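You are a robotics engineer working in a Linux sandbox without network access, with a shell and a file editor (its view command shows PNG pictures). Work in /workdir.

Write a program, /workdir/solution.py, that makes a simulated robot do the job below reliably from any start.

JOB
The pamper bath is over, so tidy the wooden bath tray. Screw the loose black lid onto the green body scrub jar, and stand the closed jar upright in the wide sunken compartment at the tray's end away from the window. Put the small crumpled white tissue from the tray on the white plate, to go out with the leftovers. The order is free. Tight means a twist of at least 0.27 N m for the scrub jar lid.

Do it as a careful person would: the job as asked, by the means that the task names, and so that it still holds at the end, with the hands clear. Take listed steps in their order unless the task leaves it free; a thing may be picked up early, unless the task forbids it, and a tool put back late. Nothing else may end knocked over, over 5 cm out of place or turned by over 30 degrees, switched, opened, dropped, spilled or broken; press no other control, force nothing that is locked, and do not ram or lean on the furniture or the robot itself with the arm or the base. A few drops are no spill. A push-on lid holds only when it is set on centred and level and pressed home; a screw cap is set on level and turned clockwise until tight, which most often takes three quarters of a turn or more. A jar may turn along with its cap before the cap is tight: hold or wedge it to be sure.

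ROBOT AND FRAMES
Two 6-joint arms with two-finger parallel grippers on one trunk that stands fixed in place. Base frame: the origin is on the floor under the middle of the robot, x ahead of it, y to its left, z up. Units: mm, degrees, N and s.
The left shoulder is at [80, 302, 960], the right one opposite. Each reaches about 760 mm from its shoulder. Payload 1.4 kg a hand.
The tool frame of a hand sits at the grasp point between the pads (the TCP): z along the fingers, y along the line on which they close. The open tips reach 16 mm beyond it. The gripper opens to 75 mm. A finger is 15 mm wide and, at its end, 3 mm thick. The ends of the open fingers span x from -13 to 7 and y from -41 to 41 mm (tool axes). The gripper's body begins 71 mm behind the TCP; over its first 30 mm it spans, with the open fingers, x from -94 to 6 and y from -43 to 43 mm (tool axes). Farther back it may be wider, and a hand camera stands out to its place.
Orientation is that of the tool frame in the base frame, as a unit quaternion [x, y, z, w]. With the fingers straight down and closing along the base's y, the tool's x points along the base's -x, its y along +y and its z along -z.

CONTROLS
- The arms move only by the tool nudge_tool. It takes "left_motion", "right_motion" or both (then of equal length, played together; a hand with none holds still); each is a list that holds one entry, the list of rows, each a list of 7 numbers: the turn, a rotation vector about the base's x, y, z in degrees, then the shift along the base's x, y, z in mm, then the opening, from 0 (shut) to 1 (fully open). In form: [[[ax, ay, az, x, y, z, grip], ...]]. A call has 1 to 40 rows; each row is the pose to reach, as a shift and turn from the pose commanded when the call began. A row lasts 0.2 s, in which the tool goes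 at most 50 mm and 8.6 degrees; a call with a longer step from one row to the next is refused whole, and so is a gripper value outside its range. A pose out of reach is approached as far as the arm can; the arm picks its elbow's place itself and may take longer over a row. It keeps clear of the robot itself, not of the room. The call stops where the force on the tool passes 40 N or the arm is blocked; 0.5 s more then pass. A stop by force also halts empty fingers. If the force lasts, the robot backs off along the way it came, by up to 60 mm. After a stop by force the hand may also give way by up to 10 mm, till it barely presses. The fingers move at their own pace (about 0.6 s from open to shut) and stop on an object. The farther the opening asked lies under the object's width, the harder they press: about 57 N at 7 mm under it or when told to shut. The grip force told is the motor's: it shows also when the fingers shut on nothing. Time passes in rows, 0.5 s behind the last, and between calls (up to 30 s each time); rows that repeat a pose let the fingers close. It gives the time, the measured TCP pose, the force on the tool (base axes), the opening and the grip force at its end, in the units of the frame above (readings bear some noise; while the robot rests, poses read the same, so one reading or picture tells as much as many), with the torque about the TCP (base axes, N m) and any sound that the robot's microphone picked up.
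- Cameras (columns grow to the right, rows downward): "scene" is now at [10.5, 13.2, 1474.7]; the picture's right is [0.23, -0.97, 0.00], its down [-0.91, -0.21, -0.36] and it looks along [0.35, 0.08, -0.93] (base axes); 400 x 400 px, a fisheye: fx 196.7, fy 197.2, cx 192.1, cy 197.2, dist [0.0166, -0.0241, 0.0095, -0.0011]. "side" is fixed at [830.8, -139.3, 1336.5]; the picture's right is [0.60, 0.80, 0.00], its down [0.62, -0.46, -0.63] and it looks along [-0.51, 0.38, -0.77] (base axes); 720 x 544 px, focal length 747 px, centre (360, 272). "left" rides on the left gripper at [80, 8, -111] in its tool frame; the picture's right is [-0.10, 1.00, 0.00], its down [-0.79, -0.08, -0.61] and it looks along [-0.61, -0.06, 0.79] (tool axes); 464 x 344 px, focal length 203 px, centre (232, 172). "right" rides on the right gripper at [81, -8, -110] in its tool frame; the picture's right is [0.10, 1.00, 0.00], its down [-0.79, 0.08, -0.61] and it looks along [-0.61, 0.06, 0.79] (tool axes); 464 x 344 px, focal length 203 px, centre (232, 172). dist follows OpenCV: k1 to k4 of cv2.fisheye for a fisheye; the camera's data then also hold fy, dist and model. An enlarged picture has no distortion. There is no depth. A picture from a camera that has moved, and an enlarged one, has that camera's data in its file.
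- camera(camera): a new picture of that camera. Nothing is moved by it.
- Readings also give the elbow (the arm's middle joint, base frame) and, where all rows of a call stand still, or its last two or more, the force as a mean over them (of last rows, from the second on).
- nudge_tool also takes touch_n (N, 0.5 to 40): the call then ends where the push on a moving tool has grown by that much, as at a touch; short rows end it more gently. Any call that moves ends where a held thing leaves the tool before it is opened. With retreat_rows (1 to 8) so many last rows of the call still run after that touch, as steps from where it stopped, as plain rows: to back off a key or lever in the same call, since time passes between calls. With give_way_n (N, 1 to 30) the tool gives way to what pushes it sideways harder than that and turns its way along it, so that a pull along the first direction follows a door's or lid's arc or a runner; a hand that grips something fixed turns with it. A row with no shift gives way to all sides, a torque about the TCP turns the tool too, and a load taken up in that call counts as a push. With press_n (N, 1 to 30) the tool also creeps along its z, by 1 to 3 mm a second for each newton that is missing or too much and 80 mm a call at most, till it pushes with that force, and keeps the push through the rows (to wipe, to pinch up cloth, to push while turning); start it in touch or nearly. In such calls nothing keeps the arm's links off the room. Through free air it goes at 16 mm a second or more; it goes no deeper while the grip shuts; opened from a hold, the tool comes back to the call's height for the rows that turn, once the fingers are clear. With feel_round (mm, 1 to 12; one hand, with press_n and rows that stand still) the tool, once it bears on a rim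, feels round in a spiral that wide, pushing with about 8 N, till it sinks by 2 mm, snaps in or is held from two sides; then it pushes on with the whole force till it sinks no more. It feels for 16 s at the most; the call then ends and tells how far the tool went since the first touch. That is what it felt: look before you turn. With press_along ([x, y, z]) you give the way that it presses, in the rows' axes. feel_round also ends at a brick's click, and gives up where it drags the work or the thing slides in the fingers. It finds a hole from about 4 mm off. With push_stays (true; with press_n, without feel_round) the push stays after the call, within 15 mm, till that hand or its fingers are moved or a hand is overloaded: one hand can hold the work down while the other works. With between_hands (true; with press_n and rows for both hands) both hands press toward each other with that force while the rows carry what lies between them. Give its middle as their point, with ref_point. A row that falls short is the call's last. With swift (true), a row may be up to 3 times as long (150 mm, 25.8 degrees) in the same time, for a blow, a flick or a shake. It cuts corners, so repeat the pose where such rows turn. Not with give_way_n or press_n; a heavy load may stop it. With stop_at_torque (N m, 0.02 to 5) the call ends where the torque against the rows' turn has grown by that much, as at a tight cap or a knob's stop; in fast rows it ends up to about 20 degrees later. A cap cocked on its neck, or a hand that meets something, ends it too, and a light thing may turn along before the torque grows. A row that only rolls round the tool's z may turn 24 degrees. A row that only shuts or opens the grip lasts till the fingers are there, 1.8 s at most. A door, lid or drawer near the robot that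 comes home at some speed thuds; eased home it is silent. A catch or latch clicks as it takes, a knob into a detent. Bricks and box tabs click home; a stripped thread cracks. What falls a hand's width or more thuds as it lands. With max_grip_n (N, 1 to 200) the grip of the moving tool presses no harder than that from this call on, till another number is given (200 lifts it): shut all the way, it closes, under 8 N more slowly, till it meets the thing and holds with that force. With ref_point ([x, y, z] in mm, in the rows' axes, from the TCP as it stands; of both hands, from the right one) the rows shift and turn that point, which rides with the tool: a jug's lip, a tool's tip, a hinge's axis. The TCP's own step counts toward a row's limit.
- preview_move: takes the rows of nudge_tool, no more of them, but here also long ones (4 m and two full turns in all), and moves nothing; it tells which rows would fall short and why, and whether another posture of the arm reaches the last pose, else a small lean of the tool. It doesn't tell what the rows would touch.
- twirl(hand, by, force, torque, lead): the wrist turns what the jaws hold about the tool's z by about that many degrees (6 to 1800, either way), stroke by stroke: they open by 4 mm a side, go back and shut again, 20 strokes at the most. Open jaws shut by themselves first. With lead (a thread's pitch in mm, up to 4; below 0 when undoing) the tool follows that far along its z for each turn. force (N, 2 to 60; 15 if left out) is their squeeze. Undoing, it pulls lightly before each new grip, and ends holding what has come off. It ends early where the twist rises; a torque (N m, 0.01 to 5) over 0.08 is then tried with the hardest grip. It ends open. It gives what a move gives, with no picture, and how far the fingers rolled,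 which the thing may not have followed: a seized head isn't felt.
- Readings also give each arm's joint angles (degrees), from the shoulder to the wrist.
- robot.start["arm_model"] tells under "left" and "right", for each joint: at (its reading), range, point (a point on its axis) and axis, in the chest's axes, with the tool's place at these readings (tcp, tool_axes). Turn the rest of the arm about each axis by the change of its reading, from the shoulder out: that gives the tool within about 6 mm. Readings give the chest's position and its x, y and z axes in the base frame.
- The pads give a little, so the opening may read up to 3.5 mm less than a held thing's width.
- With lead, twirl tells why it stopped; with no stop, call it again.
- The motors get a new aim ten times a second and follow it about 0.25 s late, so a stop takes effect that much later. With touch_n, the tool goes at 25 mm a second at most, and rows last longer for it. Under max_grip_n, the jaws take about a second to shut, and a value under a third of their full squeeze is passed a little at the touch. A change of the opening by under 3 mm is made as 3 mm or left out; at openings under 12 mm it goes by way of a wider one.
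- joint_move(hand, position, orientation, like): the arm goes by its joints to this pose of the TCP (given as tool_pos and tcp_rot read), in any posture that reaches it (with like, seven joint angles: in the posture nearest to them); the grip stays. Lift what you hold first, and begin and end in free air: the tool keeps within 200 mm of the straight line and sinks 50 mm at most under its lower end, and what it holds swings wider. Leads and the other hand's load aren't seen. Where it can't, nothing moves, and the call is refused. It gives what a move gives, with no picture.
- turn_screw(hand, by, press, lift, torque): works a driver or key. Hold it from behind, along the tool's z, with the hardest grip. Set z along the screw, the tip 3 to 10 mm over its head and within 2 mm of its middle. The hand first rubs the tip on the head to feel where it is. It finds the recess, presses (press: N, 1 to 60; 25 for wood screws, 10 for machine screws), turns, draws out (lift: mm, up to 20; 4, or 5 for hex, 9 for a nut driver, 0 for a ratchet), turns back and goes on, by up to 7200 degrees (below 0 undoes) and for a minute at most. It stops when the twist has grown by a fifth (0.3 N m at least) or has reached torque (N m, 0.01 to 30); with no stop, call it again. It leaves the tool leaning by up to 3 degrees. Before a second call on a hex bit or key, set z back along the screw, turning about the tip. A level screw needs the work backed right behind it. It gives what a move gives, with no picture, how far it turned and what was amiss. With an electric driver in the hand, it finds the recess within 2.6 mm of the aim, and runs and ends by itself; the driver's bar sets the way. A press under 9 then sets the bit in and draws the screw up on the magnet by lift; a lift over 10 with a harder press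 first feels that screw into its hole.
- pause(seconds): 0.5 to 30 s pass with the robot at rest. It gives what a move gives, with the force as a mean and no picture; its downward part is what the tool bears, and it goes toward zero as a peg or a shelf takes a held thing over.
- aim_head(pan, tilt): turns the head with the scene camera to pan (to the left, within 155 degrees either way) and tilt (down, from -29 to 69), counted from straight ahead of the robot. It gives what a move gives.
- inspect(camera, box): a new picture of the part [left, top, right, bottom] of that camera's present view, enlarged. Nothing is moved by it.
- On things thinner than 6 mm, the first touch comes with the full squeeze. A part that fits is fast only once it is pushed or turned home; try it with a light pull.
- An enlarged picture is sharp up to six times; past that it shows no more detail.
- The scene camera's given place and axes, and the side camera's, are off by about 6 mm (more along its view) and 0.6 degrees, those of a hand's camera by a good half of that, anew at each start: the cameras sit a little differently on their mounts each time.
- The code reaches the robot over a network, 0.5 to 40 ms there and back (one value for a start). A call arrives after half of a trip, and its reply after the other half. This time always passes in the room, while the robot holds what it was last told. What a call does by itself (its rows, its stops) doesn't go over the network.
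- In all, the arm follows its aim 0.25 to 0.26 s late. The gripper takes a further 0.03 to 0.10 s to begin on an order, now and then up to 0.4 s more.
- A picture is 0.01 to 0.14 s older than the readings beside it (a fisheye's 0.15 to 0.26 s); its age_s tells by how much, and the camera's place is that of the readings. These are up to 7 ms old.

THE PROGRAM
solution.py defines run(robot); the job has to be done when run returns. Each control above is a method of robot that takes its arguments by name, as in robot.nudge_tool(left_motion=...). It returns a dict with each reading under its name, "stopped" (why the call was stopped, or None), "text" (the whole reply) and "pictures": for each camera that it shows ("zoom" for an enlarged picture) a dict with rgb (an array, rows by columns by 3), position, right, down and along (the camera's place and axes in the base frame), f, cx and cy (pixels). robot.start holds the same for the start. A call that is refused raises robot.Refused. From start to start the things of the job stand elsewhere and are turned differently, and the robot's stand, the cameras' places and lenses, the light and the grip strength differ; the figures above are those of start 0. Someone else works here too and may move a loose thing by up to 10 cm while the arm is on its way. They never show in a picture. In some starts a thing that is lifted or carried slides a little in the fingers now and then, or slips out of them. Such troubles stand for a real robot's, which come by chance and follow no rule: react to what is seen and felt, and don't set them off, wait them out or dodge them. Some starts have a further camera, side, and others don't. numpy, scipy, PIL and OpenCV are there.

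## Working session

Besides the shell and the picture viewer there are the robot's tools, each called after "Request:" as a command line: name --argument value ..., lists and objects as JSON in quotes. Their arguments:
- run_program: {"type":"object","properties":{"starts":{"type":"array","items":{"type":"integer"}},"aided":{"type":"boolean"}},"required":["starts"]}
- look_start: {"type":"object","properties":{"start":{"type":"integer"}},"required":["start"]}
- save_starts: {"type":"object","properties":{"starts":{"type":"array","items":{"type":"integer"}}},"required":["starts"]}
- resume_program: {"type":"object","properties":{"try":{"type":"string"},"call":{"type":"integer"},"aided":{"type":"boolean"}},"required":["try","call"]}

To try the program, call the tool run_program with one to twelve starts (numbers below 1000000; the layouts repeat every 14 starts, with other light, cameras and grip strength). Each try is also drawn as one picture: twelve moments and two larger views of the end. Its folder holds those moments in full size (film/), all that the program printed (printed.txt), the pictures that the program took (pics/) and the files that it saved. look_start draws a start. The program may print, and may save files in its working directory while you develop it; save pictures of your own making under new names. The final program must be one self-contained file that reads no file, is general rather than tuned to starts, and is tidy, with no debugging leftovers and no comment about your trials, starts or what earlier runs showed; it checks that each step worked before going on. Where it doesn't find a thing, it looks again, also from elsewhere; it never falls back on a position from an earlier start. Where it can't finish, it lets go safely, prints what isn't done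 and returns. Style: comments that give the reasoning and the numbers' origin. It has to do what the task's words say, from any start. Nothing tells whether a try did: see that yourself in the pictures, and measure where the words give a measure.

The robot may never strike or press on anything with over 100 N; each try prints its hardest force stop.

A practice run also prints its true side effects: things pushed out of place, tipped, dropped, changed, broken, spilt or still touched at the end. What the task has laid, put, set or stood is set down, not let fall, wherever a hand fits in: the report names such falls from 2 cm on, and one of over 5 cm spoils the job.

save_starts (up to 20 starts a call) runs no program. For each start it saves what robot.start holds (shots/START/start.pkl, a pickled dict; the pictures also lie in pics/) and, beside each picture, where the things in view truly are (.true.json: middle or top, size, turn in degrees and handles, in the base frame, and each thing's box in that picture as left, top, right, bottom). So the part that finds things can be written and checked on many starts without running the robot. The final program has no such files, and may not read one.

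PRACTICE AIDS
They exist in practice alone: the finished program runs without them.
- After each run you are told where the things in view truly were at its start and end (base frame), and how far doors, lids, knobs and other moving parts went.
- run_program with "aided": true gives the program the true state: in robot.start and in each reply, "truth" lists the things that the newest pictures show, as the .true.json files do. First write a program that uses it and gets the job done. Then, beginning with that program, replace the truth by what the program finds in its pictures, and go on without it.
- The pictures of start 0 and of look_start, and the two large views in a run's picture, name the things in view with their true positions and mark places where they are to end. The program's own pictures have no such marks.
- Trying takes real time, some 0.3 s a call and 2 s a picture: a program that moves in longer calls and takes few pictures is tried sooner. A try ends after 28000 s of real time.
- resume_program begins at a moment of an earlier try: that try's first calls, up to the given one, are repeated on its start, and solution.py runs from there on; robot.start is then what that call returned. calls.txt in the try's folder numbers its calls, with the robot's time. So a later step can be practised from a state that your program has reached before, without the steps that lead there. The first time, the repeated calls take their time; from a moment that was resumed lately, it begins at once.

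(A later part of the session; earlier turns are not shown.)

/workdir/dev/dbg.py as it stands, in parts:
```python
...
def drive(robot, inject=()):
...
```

View /workdir/runs/062_start7013/film.png

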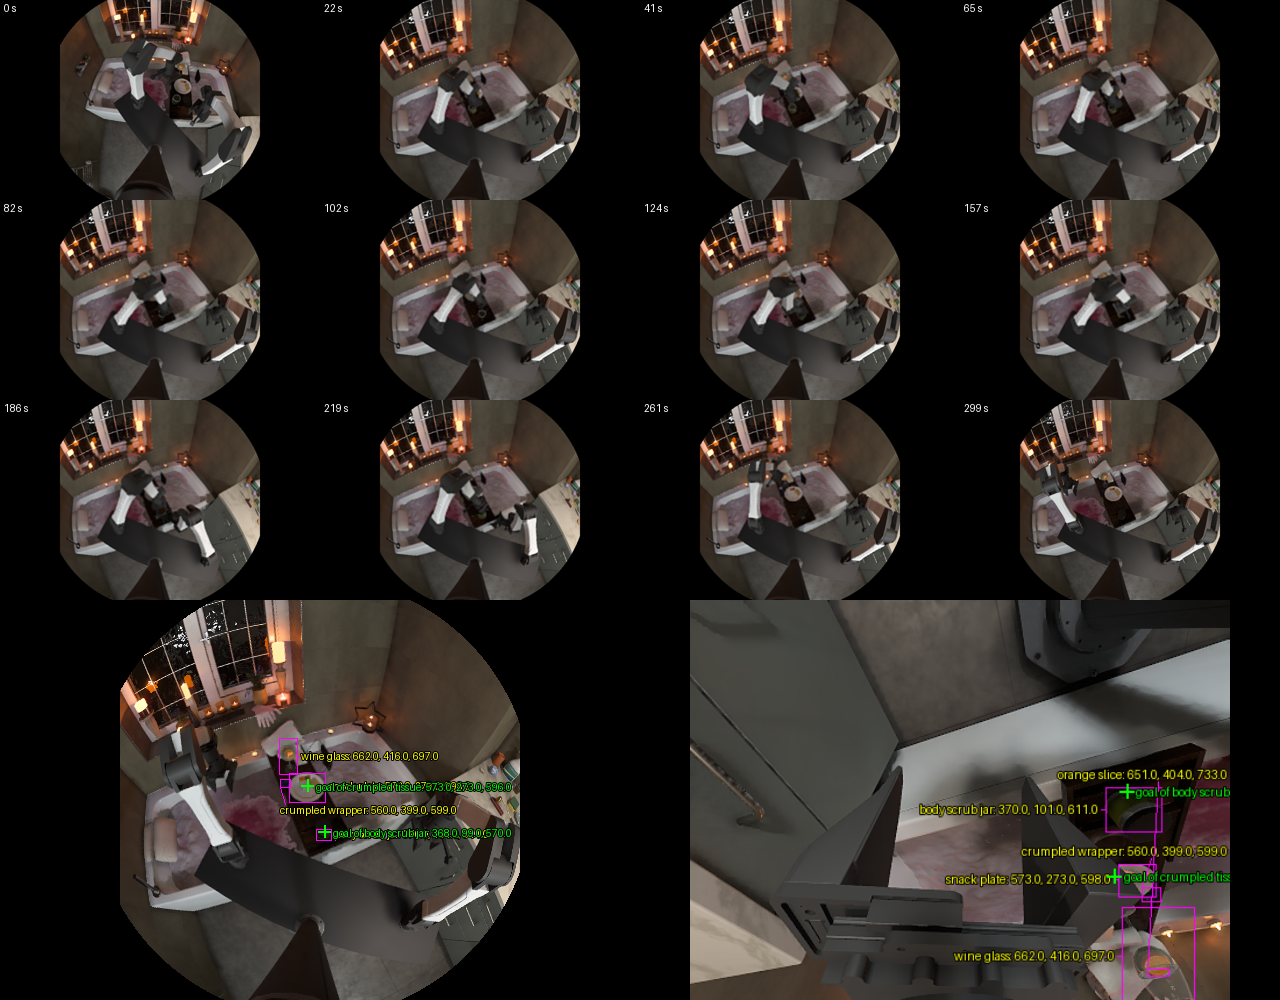

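```bash
cd /workdir && ls runs/062_start7013 && cat runs/062_start7013/calls.txt | cut -c1-170 | sed -n 1,175p | grep -n -i -B6 -A25 "left the tool\|stopped" | head -80; head -c 1500 runs/062_start7013/calls.txt
```

```text
calls.txt
film
film.png
pics
printed.txt
solution.py
1 0.1 s inspect
2 3.3 s nudge_tool
3 3.4 s inspect
4 5.6 s nudge_tool
5 5.6 s inspect
6 8.1 s nudge_tool
7 9.4 s aim_head
8 9.4 s inspect
9 15.3 s nudge_tool
10 15.3 s camera
11 18.3 s nudge_tool
12 18.3 s camera
13 18.4 s inspect
14 20.2 s nudge_tool
15 22.1 s nudge_tool
16 22.1 s inspect
17 23.7 s nudge_tool
18 25.3 s nudge_tool
19 26.8 s nudge_tool
20 29.0 s nudge_tool
21 30.8 s nudge_tool
22 31.7 s nudge_tool
23 33.8 s nudge_tool
24 35.1 s nudge_tool
25 36.2 s nudge_tool
26 39.6 s nudge_tool
27 41.1 s nudge_tool
28 45.1 s nudge_tool
29 46.1 s aim_head
30 46.1 s inspect
31 51.9 s nudge_tool
32 51.9 s camera
33 55.0 s nudge_tool
34 55.0 s camera
35 55.0 s inspect
36 56.7 s nudge_tool
37 58.5 s nudge_tool
38 58.5 s inspect
39 60.1 s nudge_tool
40 61.6 s nudge_tool
41 63.1 s nudge_tool
42 65.3 s nudge_tool
43 67.1 s nudge_tool
44 68.6 s nudge_tool
45 70.5 s nudge_tool
46 70.5 s inspect
47 74.4 s nudge_tool
48 74.4 s camera
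49 74.5 s inspect
50 76.1 s nudge_tool
51 78.7 s nudge_tool
52 80.8 s nudge_tool
53 82.2 s nudge_tool
54 83.3 s nudge_tool
55 86.6 s nudge_tool
56 88.4 s nudge_tool
57 89.9 s nudge_tool
58 89.9 s camera
59 90.0 s inspect
60 92.6 s nudge_tool
61 94.5 s nudge_tool
62 94.6 s camera
63 94.7 s inspect
64 97.7 s nudge_tool
65 99.2 s nudge_tool
66 99.3 s inspect
67 101.5 s nudge_tool
68 104.5 s nudge_tool
69 105.6 s nudge_tool
70 106.5 s nudge_tool
71 106.5 s inspect
72 108.8 s nudge_tool
73 110.9 s nudge_tool
74 113.9 s nudge_tool
75 113.9 s inspect
76 115.0 s ca
```

```bash
cd /workdir && ls runs/062_start7013/pics | grep png | tr '\n' ' '; cat mont.py | head -30; sed -n 120,170p runs/062_start7013/calls.txt | tr '\n' ';'
```

```text
000_left.png 000_right.png 000_scene.png 000_side.png 001_zoom.png 003_zoom.png 006_zoom.png 009_zoom.png 012_left.png 014_left.png 015_zoom.png 019_zoom.png 036_zoom.png 039_left.png 041_left.png 042_zoom.png 046_zoom.png 056_zoom.png 058_left.png 059_zoom.png 071_left.png 072_zoom.png 076_left.png 077_zoom.png 080_zoom.png 086_zoom.png 091_zoom.png 092_left.png 100_zoom.png 108_zoom.png 112_left.png 113_zoom.png 117_zoom.png 119_zoom.png 154_left.png 155_zoom.png 165_left.png 166_zoom.png 172_zoom.png 174_left.png 176_left.png 179_left.png 180_zoom.png 182_left.png 183_zoom.png 191_left.png 199_left.png import cv2,numpy as np,sys,glob
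# usage: mont.py cols width gamma files...
cols=int(sys.argv[1]); W=int(sys.argv[2]); g=float(sys.argv[3]); fs=sys.argv[4:]
ims=[]
for f in fs:
    im=cv2.imread(f); im=(255*(im/255.)**g).astype(np.uint8)
    im=cv2.resize(im,(W,int(W*im.shape[0]/im.shape[1])),interpolation=cv2.INTER_AREA)
    cv2.putText(im,f.split('/')[-1][:-4],(3,12),0,0.4,(0,255,255),1); ims.append(im)
H=max(i.shape[0] for i in ims)
ims=[np.vstack([i,np.zeros((H-i.shape[0],W,3),np.uint8)]) for i in ims]
while len(ims)%cols: ims.append(np.zeros_like(ims[0]))
cv2.imwrite('/workdir/v.png',np.vstack([np.hstack(ims[i:i+cols]) for i in range(0,len(ims),cols)]))
120 208.9 s nudge_tool;121 210.2 s nudge_tool;122 211.3 s nudge_tool;123 214.5 s nudge_tool;124 216.5 s nudge_tool;125 218.6 s nudge_tool;126 220.8 s nudge_tool;127 220.8 s camera;128 220.8 s inspect;129 222.5 s nudge_tool;130 224.8 s nudge_tool;131 226.8 s nudge_tool;132 228.1 s nudge_tool;133 229.0 s nudge_tool;134 232.4 s nudge_tool;135 234.1 s nudge_tool;136 235.7 s nudge_tool;137 235.7 s camera;138 235.8 s inspect;139 241.3 s nudge_tool;140 243.1 s nudge_tool;141 247.8 s nudge_tool;142 248.8 s aim_head;143 248.9 s inspect;144 254.6 s nudge_tool;145 254.7 s camera;146 258.1 s nudge_tool;147 258.1 s camera;148 261.3 s nudge_tool;149 261.3 s camera;150 261.4 s inspect;151 264.4 s nudge_tool;152 264.4 s camera;153 264.4 s inspect;154 267.2 s nudge_tool;155 270.4 s nudge_tool;156 272.9 s nudge_tool;157 275.6 s nudge_tool;158 278.5 s nudge_tool;159 281.3 s nudge_tool;160 281.3 s camera;161 283.3 s nudge_tool;162 285.6 s nudge_tool;163 286.7 s nudge_tool;164 289.9 s nudge_tool;165 292.2 s nudge_tool;166 295.2 s nudge_tool;167 295.2 s camera;168 298.8 s nudge_tool;
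```

```bash
cd /workdir && P=runs/062_start7013/pics; python3 mont.py 3 420 0.6 $P/042_zoom.png $P/119_zoom.png $P/166_zoom.png $P/172_zoom.png $P/176_left.png $P/199_left.png
```

```text
(no output)
```

View /workdir/v.png

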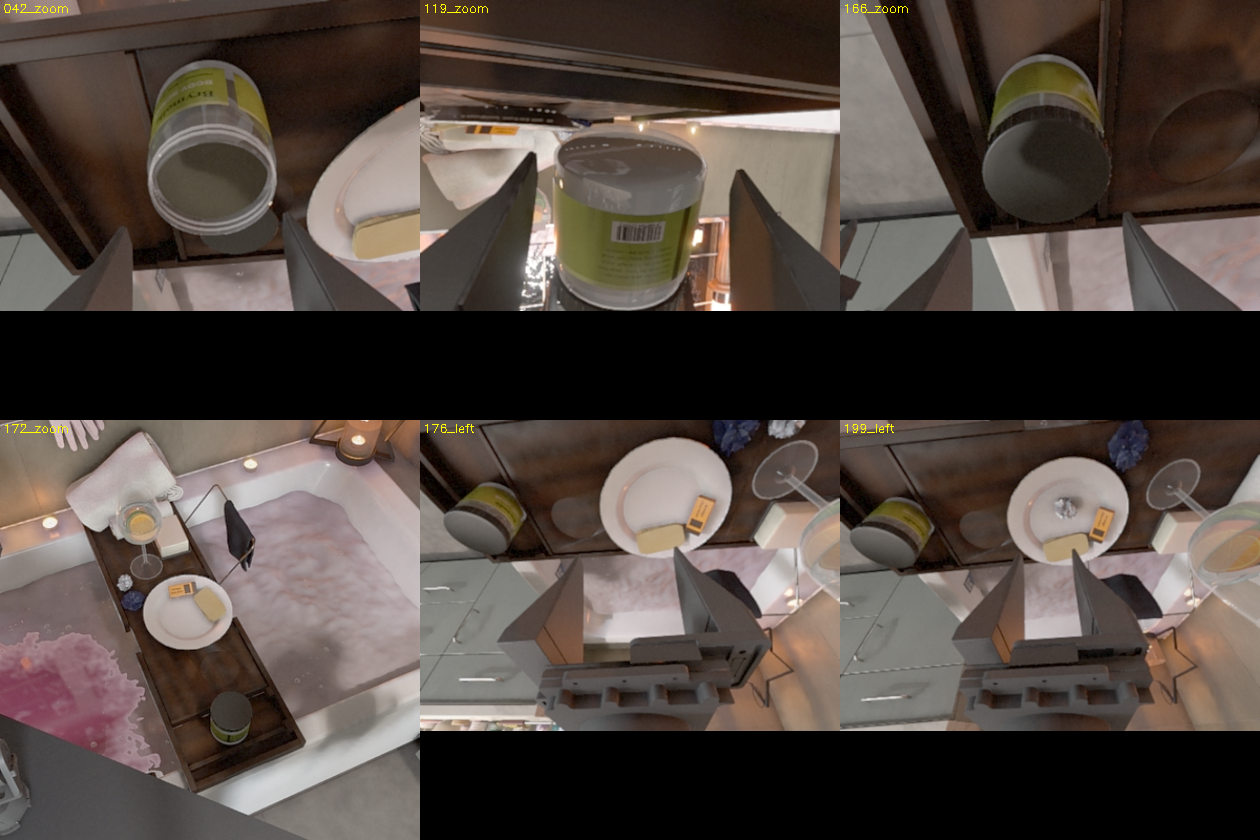

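Request:
run_program --starts '[7014,7015,7016,7017,7018,7019,7020]'

```text
start 7014: the program ran to its end; ended at 262 s after 146 calls; force stops 0; side effects: none; picture: runs/063_start7014/film.png
truly, at the start (base frame, mm): body scrub jar middle [399.0, 214.0, 629.0], turned -152.0 degrees; bath tray's end compartment top [368.0, 99.0, 570.0], turned -45.0 degrees; crumpled tissue middle [594.0, 436.0, 604.0], turned -15.0 degrees; snack plate middle [573.0, 273.0, 598.0], turned -45.0 degrees; scrub jar lid middle [481.0, 141.0, 595.0], turned -45.0 degrees; crumpled wrapper middle [560.0, 399.0, 599.0], turned -35.0 degrees; orange slice middle [651.0, 404.0, 733.0], turned -52.0 degrees; cheese slice middle [606.0, 235.0, 606.0], turned -33.0 degrees; wine glass middle [662.0, 416.0, 697.0], turned -45.0 degrees; cheese slice middle [605.0, 236.0, 602.0], turned -38.0 degrees; lime slice middle [662.0, 416.0, 721.0], turned -50.0 degrees; chocolate bar middle [621.0, 306.0, 604.0], turned -56.0 degrees; bath tray middle [590.0, 321.0, 580.0], turned -45.0 degrees; orange slice middle [672.0, 426.0, 722.0], turned -44.0 degrees
truly, at the end (base frame, mm): body scrub jar middle [371.0, 94.0, 611.0], turned 118.0 degrees; bath tray's end compartment top [368.0, 99.0, 570.0], turned -45.0 degrees; crumpled tissue middle [561.0, 275.0, 609.0], turned -30.0 degrees; snack plate middle [573.0, 273.0, 598.0], turned -45.0 degrees; crumpled wrapper middle [560.0, 399.0, 599.0], turned -35.0 degrees; orange slice middle [651.0, 404.0, 733.0], turned -52.0 degrees; scrub jar lid middle [371.0, 94.0, 647.0], turned -45.0 degrees; wine glass middle [662.0, 416.0, 697.0], turned -45.0 degrees
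truly, parts that move: wire book rest turns from 0 (shut) to 35 (open) degrees: -0 at the start, -0 to -0 on the way, -0 at the end
The lid is tight: the turning hand reads 0.73 N m, the holding hand 0.50.
Done: closing the scrub jar and standing it in the end compartment.
Done: putting the tissue on the plate.

start 7015: the program ran to its end; ended at 265 s after 146 calls; force stops 0; side effects: none; picture: runs/063_start7015/film.png
truly, at the start (base frame, mm): body scrub jar middle [399.0, 194.0, 629.0], turned -128.0 degrees; bath tray's end compartment top [368.0, 99.0, 570.0], turned -45.0 degrees; crumpled tissue middle [594.0, 436.0, 604.0], turned -15.0 degrees; snack plate middle [573.0, 273.0, 598.0], turned -45.0 degrees; orange slice middle [651.0, 405.0, 733.0], turned -51.0 degrees; crumpled wrapper middle [560.0, 399.0, 599.0], turned -35.0 degrees; wine glass middle [662.0, 416.0, 697.0], turned -45.0 degrees; lime slice middle [662.0, 417.0, 721.0], turned -50.0 degrees; orange slice middle [672.0, 426.0, 722.0], turned -44.0 degrees; scrub jar lid middle [481.0, 142.0, 595.0], turned -45.0 degrees; bath tray middle [590.0, 321.0, 580.0], turned -45.0 degrees; chocolate bar middle [621.0, 306.0, 604.0], turned -56.0 degrees; cheese slice middle [606.0, 235.0, 606.0], turned -33.0 degrees; cheese slice middle [605.0, 236.0, 602.0], turned -38.0 degrees
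truly, at the end (base frame, mm): body scrub jar middle [368.0, 99.0, 611.0], turned 144.0 degrees; bath tray's end compartment top [368.0, 99.0, 570.0], turned -45.0 degrees; crumpled tissue middle [561.0, 285.0, 609.0], turned -2.0 degrees; snack plate middle [573.0, 273.0, 598.0], turned -45.0 degrees; crumpled wrapper middle [560.0, 399.0, 599.0], turned -35.0 degrees; orange slice middle [651.0, 405.0, 733.0], turned -51.0 degrees; wine glass middle [662.0, 416.0, 697.0], turned -45.0 degrees; lime slice middle [662.0, 417.0, 721.0], turned -50.0 degrees; orange slice middle [672.0, 426.0, 722.0], turned -44.0 degrees; scrub jar lid middle [368.0, 99.0, 647.0], turned -42.0 degrees
truly, parts that move: wire book rest turns from 0 (shut) to 35 (open) degrees: -0 at the start, -0 to -0 on the way, -0 at the end
The lid is tight: the turning hand reads 0.72 N m, the holding hand 0.58.
Done: closing the scrub jar and standing it in the end compartment.
Done: putting the tissue on the plate.

start 7016: the program ran to its end; ended at 267 s after 147 calls; force stops 0; side effects: none; picture: runs/063_start7016/film.png
truly, at the start (base frame, mm): body scrub jar middle [387.0, 204.0, 629.0], turned 30.0 degrees; bath tray's end compartment top [368.0, 99.0, 570.0], turned -45.0 degrees; crumpled tissue middle [594.0, 436.0, 604.0], turned -15.0 degrees; snack plate middle [573.0, 273.0, 598.0], turned -45.0 degrees; crumpled wrapper middle [560.0, 399.0, 599.0], turned -35.0 degrees; scrub jar lid middle [481.0, 141.0, 595.0], turned -45.0 degrees; orange slice middle [651.0, 404.0, 733.0], turned -52.0 degrees; wine glass middle [662.0, 416.0, 697.0], turned -45.0 degrees; lime slice middle [662.0, 416.0, 721.0], turned -50.0 degrees; chocolate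 bar middle [621.0, 306.0, 604.0], turned -56.0 degrees; cheese slice middle [606.0, 235.0, 606.0], turned -33.0 degrees; bath tray middle [590.0, 321.0, 580.0], turned -45.0 degrees; cheese slice middle [605.0, 236.0, 602.0], turned -38.0 degrees; orange slice middle [672.0, 426.0, 722.0], turned -44.0 degrees
truly, at the end (base frame, mm): body scrub jar middle [369.0, 97.0, 611.0], turned -67.0 degrees; bath tray's end compartment top [368.0, 99.0, 570.0], turned -45.0 degrees; crumpled tissue middle [563.0, 276.0, 609.0], turned -2.0 degrees; snack plate middle [573.0, 273.0, 598.0], turned -45.0 degrees; crumpled wrapper middle [560.0, 399.0, 599.0], turned -35.0 degrees; orange slice middle [651.0, 404.0, 735.0], turned -52.0 degrees; wine glass middle [662.0, 416.0, 697.0], turned -45.0 degrees; lime slice middle [662.0, 416.0, 721.0], turned -51.0 degrees; scrub jar lid middle [369.0, 97.0, 647.0], turned -43.0 degrees
truly, parts that move: wire book rest turns from 0 (shut) to 35 (open) degrees: -0 at the start, -0 to -0 on the way, -0 at the end
The lid is tight: the turning hand reads 0.69 N m, the holding hand 0.45.
Done: closing the scrub jar and standing it in the end compartment.
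Done: putting the tissue on the plate.

start 7017: the program ran to its end; ended at 271 s after 148 calls; force stops 0; side effects: none; picture: runs/063_start7017/film.png
truly, at the start (base frame, mm): body scrub jar middle [448.0, 166.0, 629.0], turned -51.0 degrees; bath tray's end compartment top [403.0, 64.0, 570.0], turned -45.0 degrees; crumpled tissue middle [629.0, 400.0, 604.0], turned -15.0 degrees; snack plate middle [608.0, 238.0, 598.0], turned -45.0 degrees; scrub jar lid middle [516.0, 106.0, 595.0], turned -45.0 degrees; orange slice middle [686.0, 369.0, 733.0], turned -51.0 degrees; wine glass middle [697.0, 381.0, 697.0], turned -45.0 degrees; lime slice middle [698.0, 381.0, 721.0], turned -50.0 degrees; crumpled wrapper middle [595.0, 364.0, 599.0], turned -35.0 degrees; orange slice middle [708.0, 390.0, 722.0], turned -44.0 degrees; cheese slice middle [642.0, 200.0, 606.0], turned -33.0 degrees; cheese slice middle [640.0, 201.0, 602.0], turned -38.0 degrees; chocolate bar middle [656.0, 271.0, 604.0], turned -56.0 degrees; bath tray middle [625.0, 286.0, 580.0], turned -45.0 degrees
truly, at the end (base frame, mm): body scrub jar middle [403.0, 62.0, 611.0], turned -141.0 degrees; bath tray's end compartment top [403.0, 64.0, 570.0], turned -45.0 degrees; crumpled tissue middle [587.0, 245.0, 609.0], turned 2.0 degrees; snack plate middle [608.0, 238.0, 598.0], turned -45.0 degrees; scrub jar lid middle [403.0, 62.0, 647.0], turned -45.0 degrees
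truly, parts that move: wire book rest turns from 0 (shut) to 35 (open) degrees: -0 at the start, -0 to -0 on the way, -0 at the end
The lid is tight: the turning hand reads 0.71 N m, the holding hand 0.47.
Done: closing the scrub jar and standing it in the end compartment.
Done: putting the tissue on the plate.

start 7018: the program ran to its end; ended at 272 s after 150 calls; force stops 0; side effects: none; picture: runs/063_start7018/film.png
truly, at the start (base frame, mm): body scrub jar middle [424.0, 167.0, 629.0], turned -65.0 degrees; bath tray's end compartment top [403.0, 64.0, 570.0], turned -45.0 degrees; crumpled tissue middle [629.0, 400.0, 604.0], turned -15.0 degrees; snack plate middle [608.0, 238.0, 598.0], turned -45.0 degrees; scrub jar lid middle [516.0, 106.0, 595.0], turned -45.0 degrees; crumpled wrapper middle [595.0, 363.0, 599.0], turned -35.0 degrees; orange slice middle [687.0, 369.0, 733.0], turned -52.0 degrees; cheese slice middle [642.0, 200.0, 606.0], turned -33.0 degrees; cheese slice middle [640.0, 201.0, 602.0], turned -38.0 degrees; chocolate bar middle [656.0, 270.0, 604.0], turned -56.0 degrees; bath tray middle [625.0, 286.0, 580.0], turned -45.0 degrees; wine glass middle [697.0, 380.0, 697.0], turned -45.0 degrees; lime slice middle [698.0, 381.0, 721.0], turned -50.0 degrees; orange slice middle [708.0, 390.0, 722.0], turned -44.0 degrees
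truly, at the end (base frame, mm): body scrub jar middle [400.0, 64.0, 611.0], turned -157.0 degrees; bath tray's end compartment top [403.0, 64.0, 570.0], turned -45.0 degrees; crumpled tissue middle [581.0, 244.0, 609.0], turned -2.0 degrees; snack plate middle [608.0, 238.0, 598.0], turned -45.0 degrees; scrub jar lid middle [400.0, 64.0, 647.0], turned -43.0 degrees
truly, parts that move: wire book rest turns from 0 (shut) to 35 (open) degrees: -0 at the start, -0 to -0 on the way, -0 at the end
The lid is tight: the turning hand reads 0.63 N m, the holding hand 0.40.
Done: closing the scrub jar and standing it in the end compartment.
Done: putting the tissue on the plate.

start 7019: the program ran to its end; ended at 263 s after 144 calls; force stops 0; side effects: none; picture: runs/063_start7019/film.png
truly, at the start (base frame, mm): body scrub jar middle [466.0, 151.0, 629.0], turned 169.0 degrees; bath tray's end compartment top [438.0, 28.0, 570.0], turned -45.0 degrees; crumpled tissue middle [665.0, 365.0, 604.0], turned -15.0 degrees; snack plate middle [643.0, 202.0, 598.0], turned -45.0 degrees; crumpled wrapper middle [631.0, 328.0, 599.0], turned -35.0 degrees; orange slice middle [722.0, 334.0, 733.0], turned -52.0 degrees; wine glass middle [733.0, 345.0, 697.0], turned -45.0 degrees; lime slice middle [733.0, 346.0, 721.0], turned -50.0 degrees; scrub jar lid middle [552.0, 71.0, 595.0], turned -45.0 degrees; orange slice middle [743.0, 355.0, 722.0], turned -44.0 degrees; chocolate bar middle [691.0, 235.0, 604.0], turned -56.0 degrees; bath tray middle [660.0, 250.0, 580.0], turned -45.0 degrees; cheese slice middle [677.0, 165.0, 606.0], turned -33.0 degrees; cheese slice middle [675.0, 165.0, 602.0], turned -38.0 degrees
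truly, at the end (base frame, mm): body scrub jar middle [441.0, 24.0, 611.0], turned 72.0 degrees; bath tray's end compartment top [438.0, 28.0, 570.0], turned -45.0 degrees; crumpled tissue middle [635.0, 209.0, 609.0], turned -39.0 degrees; snack plate middle [644.0, 202.0, 598.0], turned -45.0 degrees; scrub jar lid middle [441.0, 24.0, 648.0], turned -43.0 degrees
truly, parts that move: wire book rest turns from 0 (shut) to 35 (open) degrees: -0 at the start, -0 to -0 on the way, -0 at the end
The lid is tight: the turning hand reads 0.60 N m, the holding hand 0.36.
Done: closing the scrub jar and standing it in the end compartment.
Done: putting the tissue on the plate.

start 7020: the program ran to its end; ended at 266 s after 145 calls; force stops 0; side effects: none; picture: runs/063_start7020/film.png
truly, at the start (base frame, mm): body scrub jar middle [486.0, 141.0, 629.0], turned 140.0 degrees; bath tray's end compartment top [438.0, 28.0, 570.0], turned -45.0 degrees; crumpled tissue middle [665.0, 365.0, 604.0], turned -15.0 degrees; snack plate middle [643.0, 203.0, 598.0], turned -45.0 degrees; scrub jar lid middle [552.0, 71.0, 595.0], turned -45.0 degrees; crumpled wrapper middle [631.0, 328.0, 599.0], turned -35.0 degrees; orange slice middle [722.0, 334.0, 733.0], turned -51.0 degrees
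truly, at the end (base frame, mm): body scrub jar middle [441.0, 24.0, 611.0], turned 44.0 degrees; bath tray's end compartment top [438.0, 28.0, 570.0], turned -45.0 degrees; crumpled tissue middle [629.0, 203.0, 609.0], turned -8.0 degrees; snack plate middle [643.0, 202.0, 598.0], turned -45.0 degrees; scrub jar lid middle [441.0, 24.0, 648.0], turned -44.0 degrees
truly, parts that move: wire book rest turns from 0 (shut) to 35 (open) degrees: -0 at the start, -0 to -0 on the way, -0 at the end
The lid is tight: the turning hand reads 0.63 N m, the holding hand 0.47.
Done: closing the scrub jar and standing it in the end compartment.
Done: putting the tissue on the plate.
```

```bash
cd /workdir; cat dev/z23.py; cat dev/dbg.py; cat dev/r4.py
```

```text
from tl import *
import re
for d in sorted(sum((glob.glob(f'/workdir/runs/{r}_start*') for r in sys.argv[1:]),[])):
    txt=open(d+'/printed.txt').read(); TR=pickle.load(open(d+'/trace.pkl','rb')); last=None;tot=0;stage={}
    for r in TR:
        T=r['truth']
        if 'body scrub jar' in T and 'scrub jar lid' in T:
            j,l=T['body scrub jar'],T['scrub jar lid']; a=j['yaw']-l['yaw']; dist=np.linalg.norm(np.array(j['centre'])-l['centre'])
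            if dist<42.5:
                if last is not None: tot+=(a-last+180)%360-180
                last=a
                for w in r['who']+['end']: stage[w]=round(tot)
    tw=re.findall(r'([\d.-]+) ([\d.-]+) h([\d-]+) \|',txt)
    print(d.split('/')[-1],tw[-1:],[stage.get(k) for k in('put_lid','start_thread','screw','end')])


# ================= development only =================
import os, pickle, sys, traceback
np.set_printoptions(precision=1, suppress=True, linewidth=200)
def stack(): return [f.name for f in traceback.extract_stack()[:-2] if f.name not in ('<lambda>', 'drive', 'run', '<module>', '_run_module_as_main', '_run_code', 'main', 'tried', 'attempt', '_run', 'run_path')]
class Spy:
    def __init__(s, robot, inject):
        s.r, s.start, s.Refused, s.n, s.truth, s.inject = robot, robot.start, robot.Refused, 0, {}, list(inject)
        s.note(robot.start)
    def note(s, rep):
        for t in rep.get('truth') or []: s.truth[t['name']] = t
    def slip(s, kw, who):
        """dev injection: (names in the stack, how many such calls to pass, share of the rows, opening)"""
        if not s.inject or 'left_motion' not in kw: return None
        names, skip, share, mode = s.inject[0]
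        if not all(n in who for n in names): return None
        if skip: s.inject[0] = (names, skip - 1, share, mode); return None
        s.inject.pop(0); rows = kw['left_motion'][0]; k = max(1, int(len(rows) * share))
        print('   INJECT', names, share, mode)
        s.r.nudge_tool(left_motion=[rows[:k]]); s.r.nudge_tool(left_motion=[[[0] * 6 + [1.0]] * 2]); s.n += 2
        if mode == 'up': s.r.nudge_tool(left_motion=[[[0, 0, 0, 0, 0, z, 1.0] for z in (3, 8, 14, 20, 25)]]); s.n += 1
        rep = s.r.nudge_tool(left_motion=[[[0] * 6 + [0.0]] * 2]); rep['stopped'] = 'injected: the held thing left the tool'
        return rep
    def __getattr__(s, name):
        if name.startswith('__'): raise AttributeError(name)
        f = getattr(s.r, name)
        def call(**kw):
            who = stack()[-8:]
            rep = s.slip(kw, who) or f(**kw); s.n += 1; s.note(rep); s.last = rep
            if 'left_tool_pos' in rep: TRACE.append(dict(n=s.n, name=name, who=who, kw={k: v for k, v in kw.items() if 'motion' not in k}, truth={t['name']: t for t in rep.get('truth') or []}, tool=BENCH and (BENCH.left.skew, BENCH.left.offset), **{k: v for k, v in rep.items() if k not in ('pictures', 'truth')}))
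            if rep.get('stopped'): print('   STOP', s.n, '>'.join(who), rep['stopped'][:90])
            for line in rep['text'].split('\n'):
                if any(w in line.lower() for w in ('sound', 'heard', 'thud', 'click', 'crack', 'slid', 'slip')): print('   TEXT', s.n, line[:200])
            return rep
        return call
SPY = None; BENCH = None; SHOTS = []; TRACE = []
def true_tray():
    c = np.array(SPY.truth["bath tray's end compartment"]['top']); k = round((c[0] - 368) / 35.36)
    return Tray(np.array([589.8 + 35.36 * k, 320.8 - 35.36 * k, 0]) - 402.8 * level(45), 45)
def tru(name):
    t = SPY.truth.get(name)
    return 'n/a' if not t or "bath tray's end compartment" not in SPY.truth else f"{true_tray().local(np.array(t['centre']))} t{t['tilt']}"
def loc(p): return None if p is None or BENCH.tray is None else BENCH.tray.local(p)
def armtxt(A): return f"{A.side[0].upper()} {loc(A.position)} h{A.heading:.0f} w{A.read('grip_width'):.1f}"
_init = Bench.__init__
def init(self, robot):
    global BENCH
    _init(self, robot); BENCH = self
Bench.__init__ = init
_look = Bench.seen
def seen(self, arm, picture):
    v = _look(self, arm, picture)
    if not SHOTS or SHOTS[-1]['picture'] is not picture:
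        who = [w for w in stack() if w not in ('look', 'register', 'close_up', 'work', 'close_jar')]
        SHOTS.append(dict(picture=picture, n=SPY.n, where=who[-1], who=who))
        print(f"  [{len(SHOTS)-1}] c{SPY.n} {'>'.join(who[-2:])}", armtxt(arm), *(('| tis', tru('crumpled tissue'), 'plate', tru('snack plate')) if {'take', 'put'} & set(who) else ('| jar', tru('body scrub jar'), 'lid', tru('scrub jar lid'))))
    SHOTS[-1].update(arm={k: x for k, x in arm.__dict__.items() if k not in ('robot', 'reply', 'chain', 'other')}, reply={k: x for k, x in arm.reply.items() if k != 'pictures'}, truth=dict(SPY.truth), bench={k: x for k, x in self.__dict__.items() if k in ('plate', 'jar', 'lid', 'tissue', 'glass')}, tray=(self.tray.end, self.tray.heading))
    return v
Bench.seen = seen
_cor = Arm.correct
def correct(self, r, s):
    _cor(self, r, s)
    if np.any(r): print('     corr', r, s, f"m{sys._getframe(1).f_locals.get('match', 0):.2f}")
Arm.correct = correct
def wrapfind(name):
    f = globals()[name]
    def g(*a, **k):
        r = f(*a, **k); caller = sys._getframe(1).f_code.co_name
        if BENCH.tray is not None and not caller.startswith(('find_', 'fit_')):
            if not isinstance(r, tuple): print('     ' + name, f'{r:.2f}')
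            elif not isinstance(r[0], tuple): print('     ' + name, loc(r[0]), f'{r[1]:.2f}')
            elif caller.startswith(('see_held', 'hold_jar')): print('     ' + name, 'dev', BENCH.tray.axes @ (r[0][0] - a[1]), (BENCH.tray.axes @ (r[0][1] - a[2]) * 57)[:2], f'{r[1]:.2f}')
            else: print('     ' + name, loc(r[0][0]), (BENCH.tray.axes @ r[0][1] * 57)[:2], f'{r[1]:.2f}')
        return r
    globals()[name] = g
for _n in 'find_mouth fit_lying_lid fit_raised_lid find_tissue find_wrapper fit_label fit_closed_jar find_jar tissue_on_plate find_plate find_lid'.split(): wrapfind(_n)
_tw = Arm.twist
def twist(self, p, a):
    r = _tw(self, p, a)
    print(f'{r:.2f}', end=' ' if self.side == 'left' else f' h{BENCH.left.heading:.0f} | ')
    return r
Arm.twist = twist
_run = run
def drive(robot, inject=()):
    global SPY
    SPY = Spy(robot, inject)
    try: _run(SPY)
    except Exception: print('CRASH', traceback.format_exc()[-900:])
    print('END call', SPY.n, 't', SPY.last.get('time_s'))
    pickle.dump((SPY.start, SHOTS), open('shots.pkl', 'wb')); pickle.dump(TRACE, open('trace.pkl', 'wb'))
    print(' ' * 2500)
class Resumed:
    def __init__(s, r):
        s.r, s.Refused = r, r.Refused
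        rep = r.nudge_tool(left_motion=[[[0] * 6 + [1.0]] * 2], right_motion=[[[0] * 6 + [1.0]] * 2])
        n = os.getcwd().split('start')[-1]
        import glob
        st = pickle.load(open(sorted(glob.glob(f'/workdir/runs/*_start{n}/shots.pkl'))[0], 'rb'))[0]
        s.start = {**st, **rep, 'pictures': {c: r.camera(camera=c)['pictures'][c] for c in ('left', 'right')}}
    def __getattr__(s, n): return getattr(s.r, n)
def run(robot):
    s = int(os.getcwd().split('start')[-1])
    if robot.start['time_s'] > 1: drive(Resumed(robot))
    else: drive(robot, PLANS.get(s, []))
OPEN = lambda share: [(['stand_jar', 'swing_jar', 'settle'], 0, share, 'up')]
SHUT = lambda share: [(['close_jar', 'swing_jar', 'settle'], 0, share, 'up')]
PLANS = {45: OPEN(0.55), 46: OPEN(0.6), 47: OPEN(0.65), 48: OPEN(0.7), 33: SHUT(0.9), 49: SHUT(0.9)}
```

```bash
cd /workdir && cat > dev/r5.py <<'EOF'
# dev: stale-belief tests, as if a thing had been moved after it was last seen
def stale(cls, method, when, thing, shift, before=False):
    f, state = getattr(cls, method), {'n': 0}
    def move():
        state['n'] += 1
        if state['n'] == when and getattr(BENCH, thing) is not None:
            setattr(BENCH, thing, getattr(BENCH, thing) + np.array([*shift, 0]) @ BENCH.tray.axes)
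            print('   STALE', method, thing, shift, loc(getattr(BENCH, thing)))
    def g(self, *a, **k):
        if before: move()
        r = f(self, *a, **k)
        if not before: move()
        return r
    setattr(cls, method, g)
STALE = {
    50: [(Bench, 'survey', 1, 'jar', (95, 0)), (Bench, 'survey', 2, 'tissue', (0, -85))],
    51: [(JarJob, 'take_lid', 1, 'lid', (-95, 0), True), (Bench, 'survey', 2, 'tissue', (0, 45))],
    52: [(JarJob, 'take_jar', 1, 'jar', (55, 10), True), (TissueJob, 'put', 1, 'plate', (0, -70), True)],
    53: [(JarJob, 'see_lid', 1, 'lid', (-45, 0)), (TissueJob, 'approach', 1, 'tissue', (0, -40), True)],
    54: [(Bench, 'survey', 1, 'plate', (0, -70)), (TissueJob, 'take', 1, 'plate', (0, -60), True)],
    55: [(JarJob, 'put_lid', 1, 'jar', (-50, 0), True), (Bench, 'survey', 3, 'tissue', (0, -40))],
}
def run(robot):
    for plan in STALE.get(int(os.getcwd().split('start')[-1]), []): stale(*plan)
    drive(robot)
EOF
./build r5
```

```text
1802 solution.py
```

Request:
run_program --starts '[50,51,52,53,54,55]' --aided true

```text
start 50: the program ran to its end; ended at 338 s after 157 calls; force stops 0; side effects: none; picture: runs/064_start50/film.png
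truly, at the start (base frame, mm): body scrub jar middle [456.0, 177.0, 629.0], turned 50.0 degrees; bath tray's end compartment top [403.0, 64.0, 570.0], turned -45.0 degrees; crumpled tissue middle [629.0, 400.0, 604.0], turned -15.0 degrees; snack plate middle [608.0, 238.0, 598.0], turned -45.0 degrees; scrub jar lid middle [516.0, 106.0, 595.0], turned -45.0 degrees; crumpled wrapper middle [595.0, 363.0, 599.0], turned -35.0 degrees; orange slice middle [687.0, 369.0, 733.0], turned -52.0 degrees; cheese slice middle [642.0, 200.0, 606.0], turned -33.0 degrees; cheese slice middle [640.0, 201.0, 602.0], turned -38.0 degrees; wine glass middle [697.0, 380.0, 697.0], turned -45.0 degrees; lime slice middle [698.0, 381.0, 721.0], turned -50.0 degrees; chocolate bar middle [656.0, 270.0, 604.0], turned -56.0 degrees
truly, at the end (base frame, mm): body scrub jar middle [404.0, 65.0, 611.0], turned -45.0 degrees; bath tray's end compartment top [403.0, 64.0, 570.0], turned -45.0 degrees; crumpled tissue middle [600.0, 243.0, 609.0], turned -1.0 degrees; snack plate middle [608.0, 238.0, 598.0], turned -45.0 degrees; scrub jar lid middle [404.0, 65.0, 648.0], turned -44.0 degrees
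truly, parts that move: wire book rest turns from 0 (shut) to 35 (open) degrees: -0 at the start, -0 to -0 on the way, -0 at the end

start 51: the program ran to its end; ended at 279 s after 156 calls; force stops 0; side effects: none; picture: runs/064_start51/film.png
truly, at the start (base frame, mm): body scrub jar middle [399.0, 200.0, 629.0], turned 70.0 degrees; bath tray's end compartment top [368.0, 99.0, 570.0], turned -45.0 degrees; crumpled tissue middle [594.0, 436.0, 604.0], turned -15.0 degrees; snack plate middle [573.0, 273.0, 598.0], turned -45.0 degrees; scrub jar lid middle [481.0, 142.0, 595.0], turned -45.0 degrees; crumpled wrapper middle [560.0, 399.0, 599.0], turned -35.0 degrees; orange slice middle [651.0, 405.0, 733.0], turned -51.0 degrees; cheese slice middle [606.0, 235.0, 606.0], turned -33.0 degrees; cheese slice middle [605.0, 236.0, 602.0], turned -38.0 degrees; chocolate bar middle [621.0, 306.0, 604.0], turned -56.0 degrees; bath tray middle [590.0, 321.0, 580.0], turned -45.0 degrees; wine glass middle [662.0, 416.0, 697.0], turned -45.0 degrees; lime slice middle [662.0, 417.0, 721.0], turned -50.0 degrees; orange slice middle [672.0, 426.0, 722.0], turned -44.0 degrees
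truly, at the end (base frame, mm): body scrub jar middle [370.0, 97.0, 611.0], turned -22.0 degrees; bath tray's end compartment top [368.0, 99.0, 570.0], turned -45.0 degrees; crumpled tissue middle [550.0, 284.0, 609.0], turned -25.0 degrees; snack plate middle [573.0, 273.0, 598.0], turned -45.0 degrees; crumpled wrapper middle [560.0, 399.0, 599.0], turned -35.0 degrees; orange slice middle [651.0, 404.0, 735.0], turned -52.0 degrees; wine glass middle [662.0, 416.0, 697.0], turned -45.0 degrees; lime slice middle [662.0, 417.0, 721.0], turned -50.0 degrees; scrub jar lid middle [370.0, 97.0, 647.0], turned -43.0 degrees; orange slice middle [672.0, 426.0, 722.0], turned -44.0 degrees
truly, parts that move: wire book rest turns from 0 (shut) to 35 (open) degrees: -0 at the start, -0 to -0 on the way, -0 at the end

start 52: the program ran to its end; ended at 312 s after 171 calls; force stops 0; side effects: none; picture: runs/064_start52/film.png
truly, at the start (base frame, mm): body scrub jar middle [468.0, 123.0, 629.0], turned -49.0 degrees; bath tray's end compartment top [438.0, 28.0, 570.0], turned -45.0 degrees; crumpled tissue middle [665.0, 365.0, 604.0], turned -15.0 degrees; snack plate middle [643.0, 203.0, 598.0], turned -45.0 degrees; scrub jar lid middle [552.0, 71.0, 595.0], turned -45.0 degrees; orange slice middle [722.0, 334.0, 733.0], turned -51.0 degrees; crumpled wrapper middle [631.0, 328.0, 599.0], turned -35.0 degrees; wine glass middle [732.0, 345.0, 697.0], turned -45.0 degrees; lime slice middle [733.0, 346.0, 721.0], turned -50.0 degrees; orange slice middle [743.0, 355.0, 722.0], turned -44.0 degrees; cheese slice middle [677.0, 165.0, 606.0], turned -33.0 degrees; cheese slice middle [675.0, 166.0, 602.0], turned -38.0 degrees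; chocolate bar middle [691.0, 235.0, 604.0], turned -56.0 degrees; bath tray middle [660.0, 251.0, 580.0], turned -45.0 degrees
truly, at the end (base frame, mm): body scrub jar middle [440.0, 26.0, 611.0], turned -134.0 degrees; bath tray's end compartment top [438.0, 28.0, 570.0], turned -45.0 degrees; crumpled tissue middle [594.0, 170.0, 613.0], turned -32.0 degrees; snack plate middle [643.0, 202.0, 598.0], turned -45.0 degrees; scrub jar lid middle [440.0, 26.0, 648.0], turned -44.0 degrees
truly, parts that move: wire book rest turns from 0 (shut) to 35 (open) degrees: -0 at the start, -0 to -0 on the way, -0 at the end

start 53: the program ran to its end; ended at 333 s after 181 calls; force stops 0; side effects: none; picture: runs/064_start53/film.png
truly, at the start (base frame, mm): body scrub jar middle [417.0, 174.0, 629.0], turned 61.0 degrees; bath tray's end compartment top [403.0, 64.0, 570.0], turned -45.0 degrees; crumpled tissue middle [629.0, 400.0, 604.0], turned -15.0 degrees; snack plate middle [608.0, 238.0, 598.0], turned -45.0 degrees; scrub jar lid middle [516.0, 106.0, 595.0], turned -45.0 degrees; crumpled wrapper middle [595.0, 363.0, 599.0], turned -35.0 degrees; orange slice middle [687.0, 369.0, 733.0], turned -52.0 degrees; wine glass middle [697.0, 380.0, 697.0], turned -45.0 degrees; cheese slice middle [642.0, 200.0, 606.0], turned -33.0 degrees; lime slice middle [698.0, 381.0, 721.0], turned -50.0 degrees; cheese slice middle [640.0, 201.0, 602.0], turned -38.0 degrees; chocolate bar middle [656.0, 270.0, 604.0], turned -56.0 degrees
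truly, at the end (base frame, mm): body scrub jar middle [407.0, 62.0, 611.0], turned -40.0 degrees; bath tray's end compartment top [403.0, 64.0, 570.0], turned -45.0 degrees; crumpled tissue middle [590.0, 251.0, 609.0], turned -4.0 degrees; snack plate middle [608.0, 238.0, 598.0], turned -45.0 degrees; scrub jar lid middle [407.0, 62.0, 648.0], turned -43.0 degrees
truly, parts that move: wire book rest turns from 0 (shut) to 35 (open) degrees: -0 at the start, -0 to -0 on the way, -0 at the end

start 54: the program ran to its end; ended at 511 s after 259 calls; force stops 0; side effects: none; picture: runs/064_start54/film.png
truly, at the start (base frame, mm): body scrub jar middle [438.0, 154.0, 629.0], turned -137.0 degrees; bath tray's end compartment top [403.0, 64.0, 570.0], turned -45.0 degrees; crumpled tissue middle [629.0, 400.0, 604.0], turned -15.0 degrees; snack plate middle [608.0, 238.0, 598.0], turned -45.0 degrees; orange slice middle [686.0, 369.0, 733.0], turned -51.0 degrees; crumpled wrapper middle [595.0, 364.0, 599.0], turned -35.0 degrees; wine glass middle [697.0, 381.0, 697.0], turned -45.0 degrees; lime slice middle [698.0, 381.0, 721.0], turned -50.0 degrees; orange slice middle [708.0, 390.0, 722.0], turned -44.0 degrees; chocolate bar middle [656.0, 271.0, 604.0], turned -56.0 degrees; bath tray middle [625.0, 286.0, 580.0], turned -45.0 degrees; cheese slice middle [642.0, 200.0, 606.0], turned -33.0 degrees; cheese slice middle [640.0, 201.0, 602.0], turned -38.0 degrees; scrub jar lid middle [516.0, 106.0, 595.0], turned -45.0 degrees; soap bar middle [787.0, 362.0, 610.0], turned -48.0 degrees; soap dish middle [787.0, 362.0, 593.0], turned -48.0 degrees
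truly, at the end (base frame, mm): body scrub jar middle [409.0, 60.0, 611.0], turned -178.0 degrees; bath tray's end compartment top [403.0, 64.0, 570.0], turned -45.0 degrees; crumpled tissue middle [650.0, 403.0, 604.0], turned 30.0 degrees; snack plate middle [608.0, 238.0, 598.0], turned -45.0 degrees; scrub jar lid middle [409.0, 60.0, 647.0], turned -43.0 degrees
truly, parts that move: wire book rest turns from 0 (shut) to 35 (open) degrees: -0 at the start, -0 to -0 on the way, -0 at the end

start 55: the program ran to its end; ended at 320 s after 177 calls; force stops 0; side effects: none; picture: runs/064_start55/film.png
truly, at the start (base frame, mm): body scrub jar middle [391.0, 204.0, 629.0], turned 22.0 degrees; bath tray's end compartment top [368.0, 99.0, 570.0], turned -45.0 degrees; crumpled tissue middle [594.0, 436.0, 604.0], turned -15.0 degrees; snack plate middle [573.0, 273.0, 598.0], turned -45.0 degrees; scrub jar lid middle [481.0, 141.0, 595.0], turned -45.0 degrees; orange slice middle [651.0, 404.0, 733.0], turned -52.0 degrees; wine glass middle [662.0, 416.0, 697.0], turned -45.0 degrees; lime slice middle [662.0, 416.0, 721.0], turned -50.0 degrees; orange slice middle [672.0, 426.0, 722.0], turned -44.0 degrees; crumpled wrapper middle [560.0, 399.0, 599.0], turned -35.0 degrees; cheese slice middle [606.0, 235.0, 606.0], turned -33.0 degrees; cheese slice middle [605.0, 236.0, 602.0], turned -38.0 degrees; chocolate bar middle [621.0, 306.0, 604.0], turned -56.0 degrees; bath tray middle [590.0, 321.0, 580.0], turned -45.0 degrees
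truly, at the end (base frame, mm): body scrub jar middle [370.0, 95.0, 611.0], turned -71.0 degrees; bath tray's end compartment top [368.0, 99.0, 570.0], turned -45.0 degrees; crumpled tissue middle [554.0, 290.0, 609.0], turned 1.0 degrees; snack plate middle [573.0, 273.0, 598.0], turned -45.0 degrees; crumpled wrapper middle [560.0, 399.0, 599.0], turned -35.0 degrees; orange slice middle [651.0, 404.0, 733.0], turned -52.0 degrees; wine glass middle [662.0, 416.0, 697.0], turned -45.0 degrees; lime slice middle [662.0, 416.0, 721.0], turned -50.0 degrees; orange slice middle [672.0, 426.0, 722.0], turned -44.0 degrees; scrub jar lid middle [370.0, 95.0, 648.0], turned -22.0 degrees
truly, parts that move: wire book rest turns from 0 (shut) to 35 (open) degrees: -0 at the start, -0 to -0 on the way, -0 at the end
```

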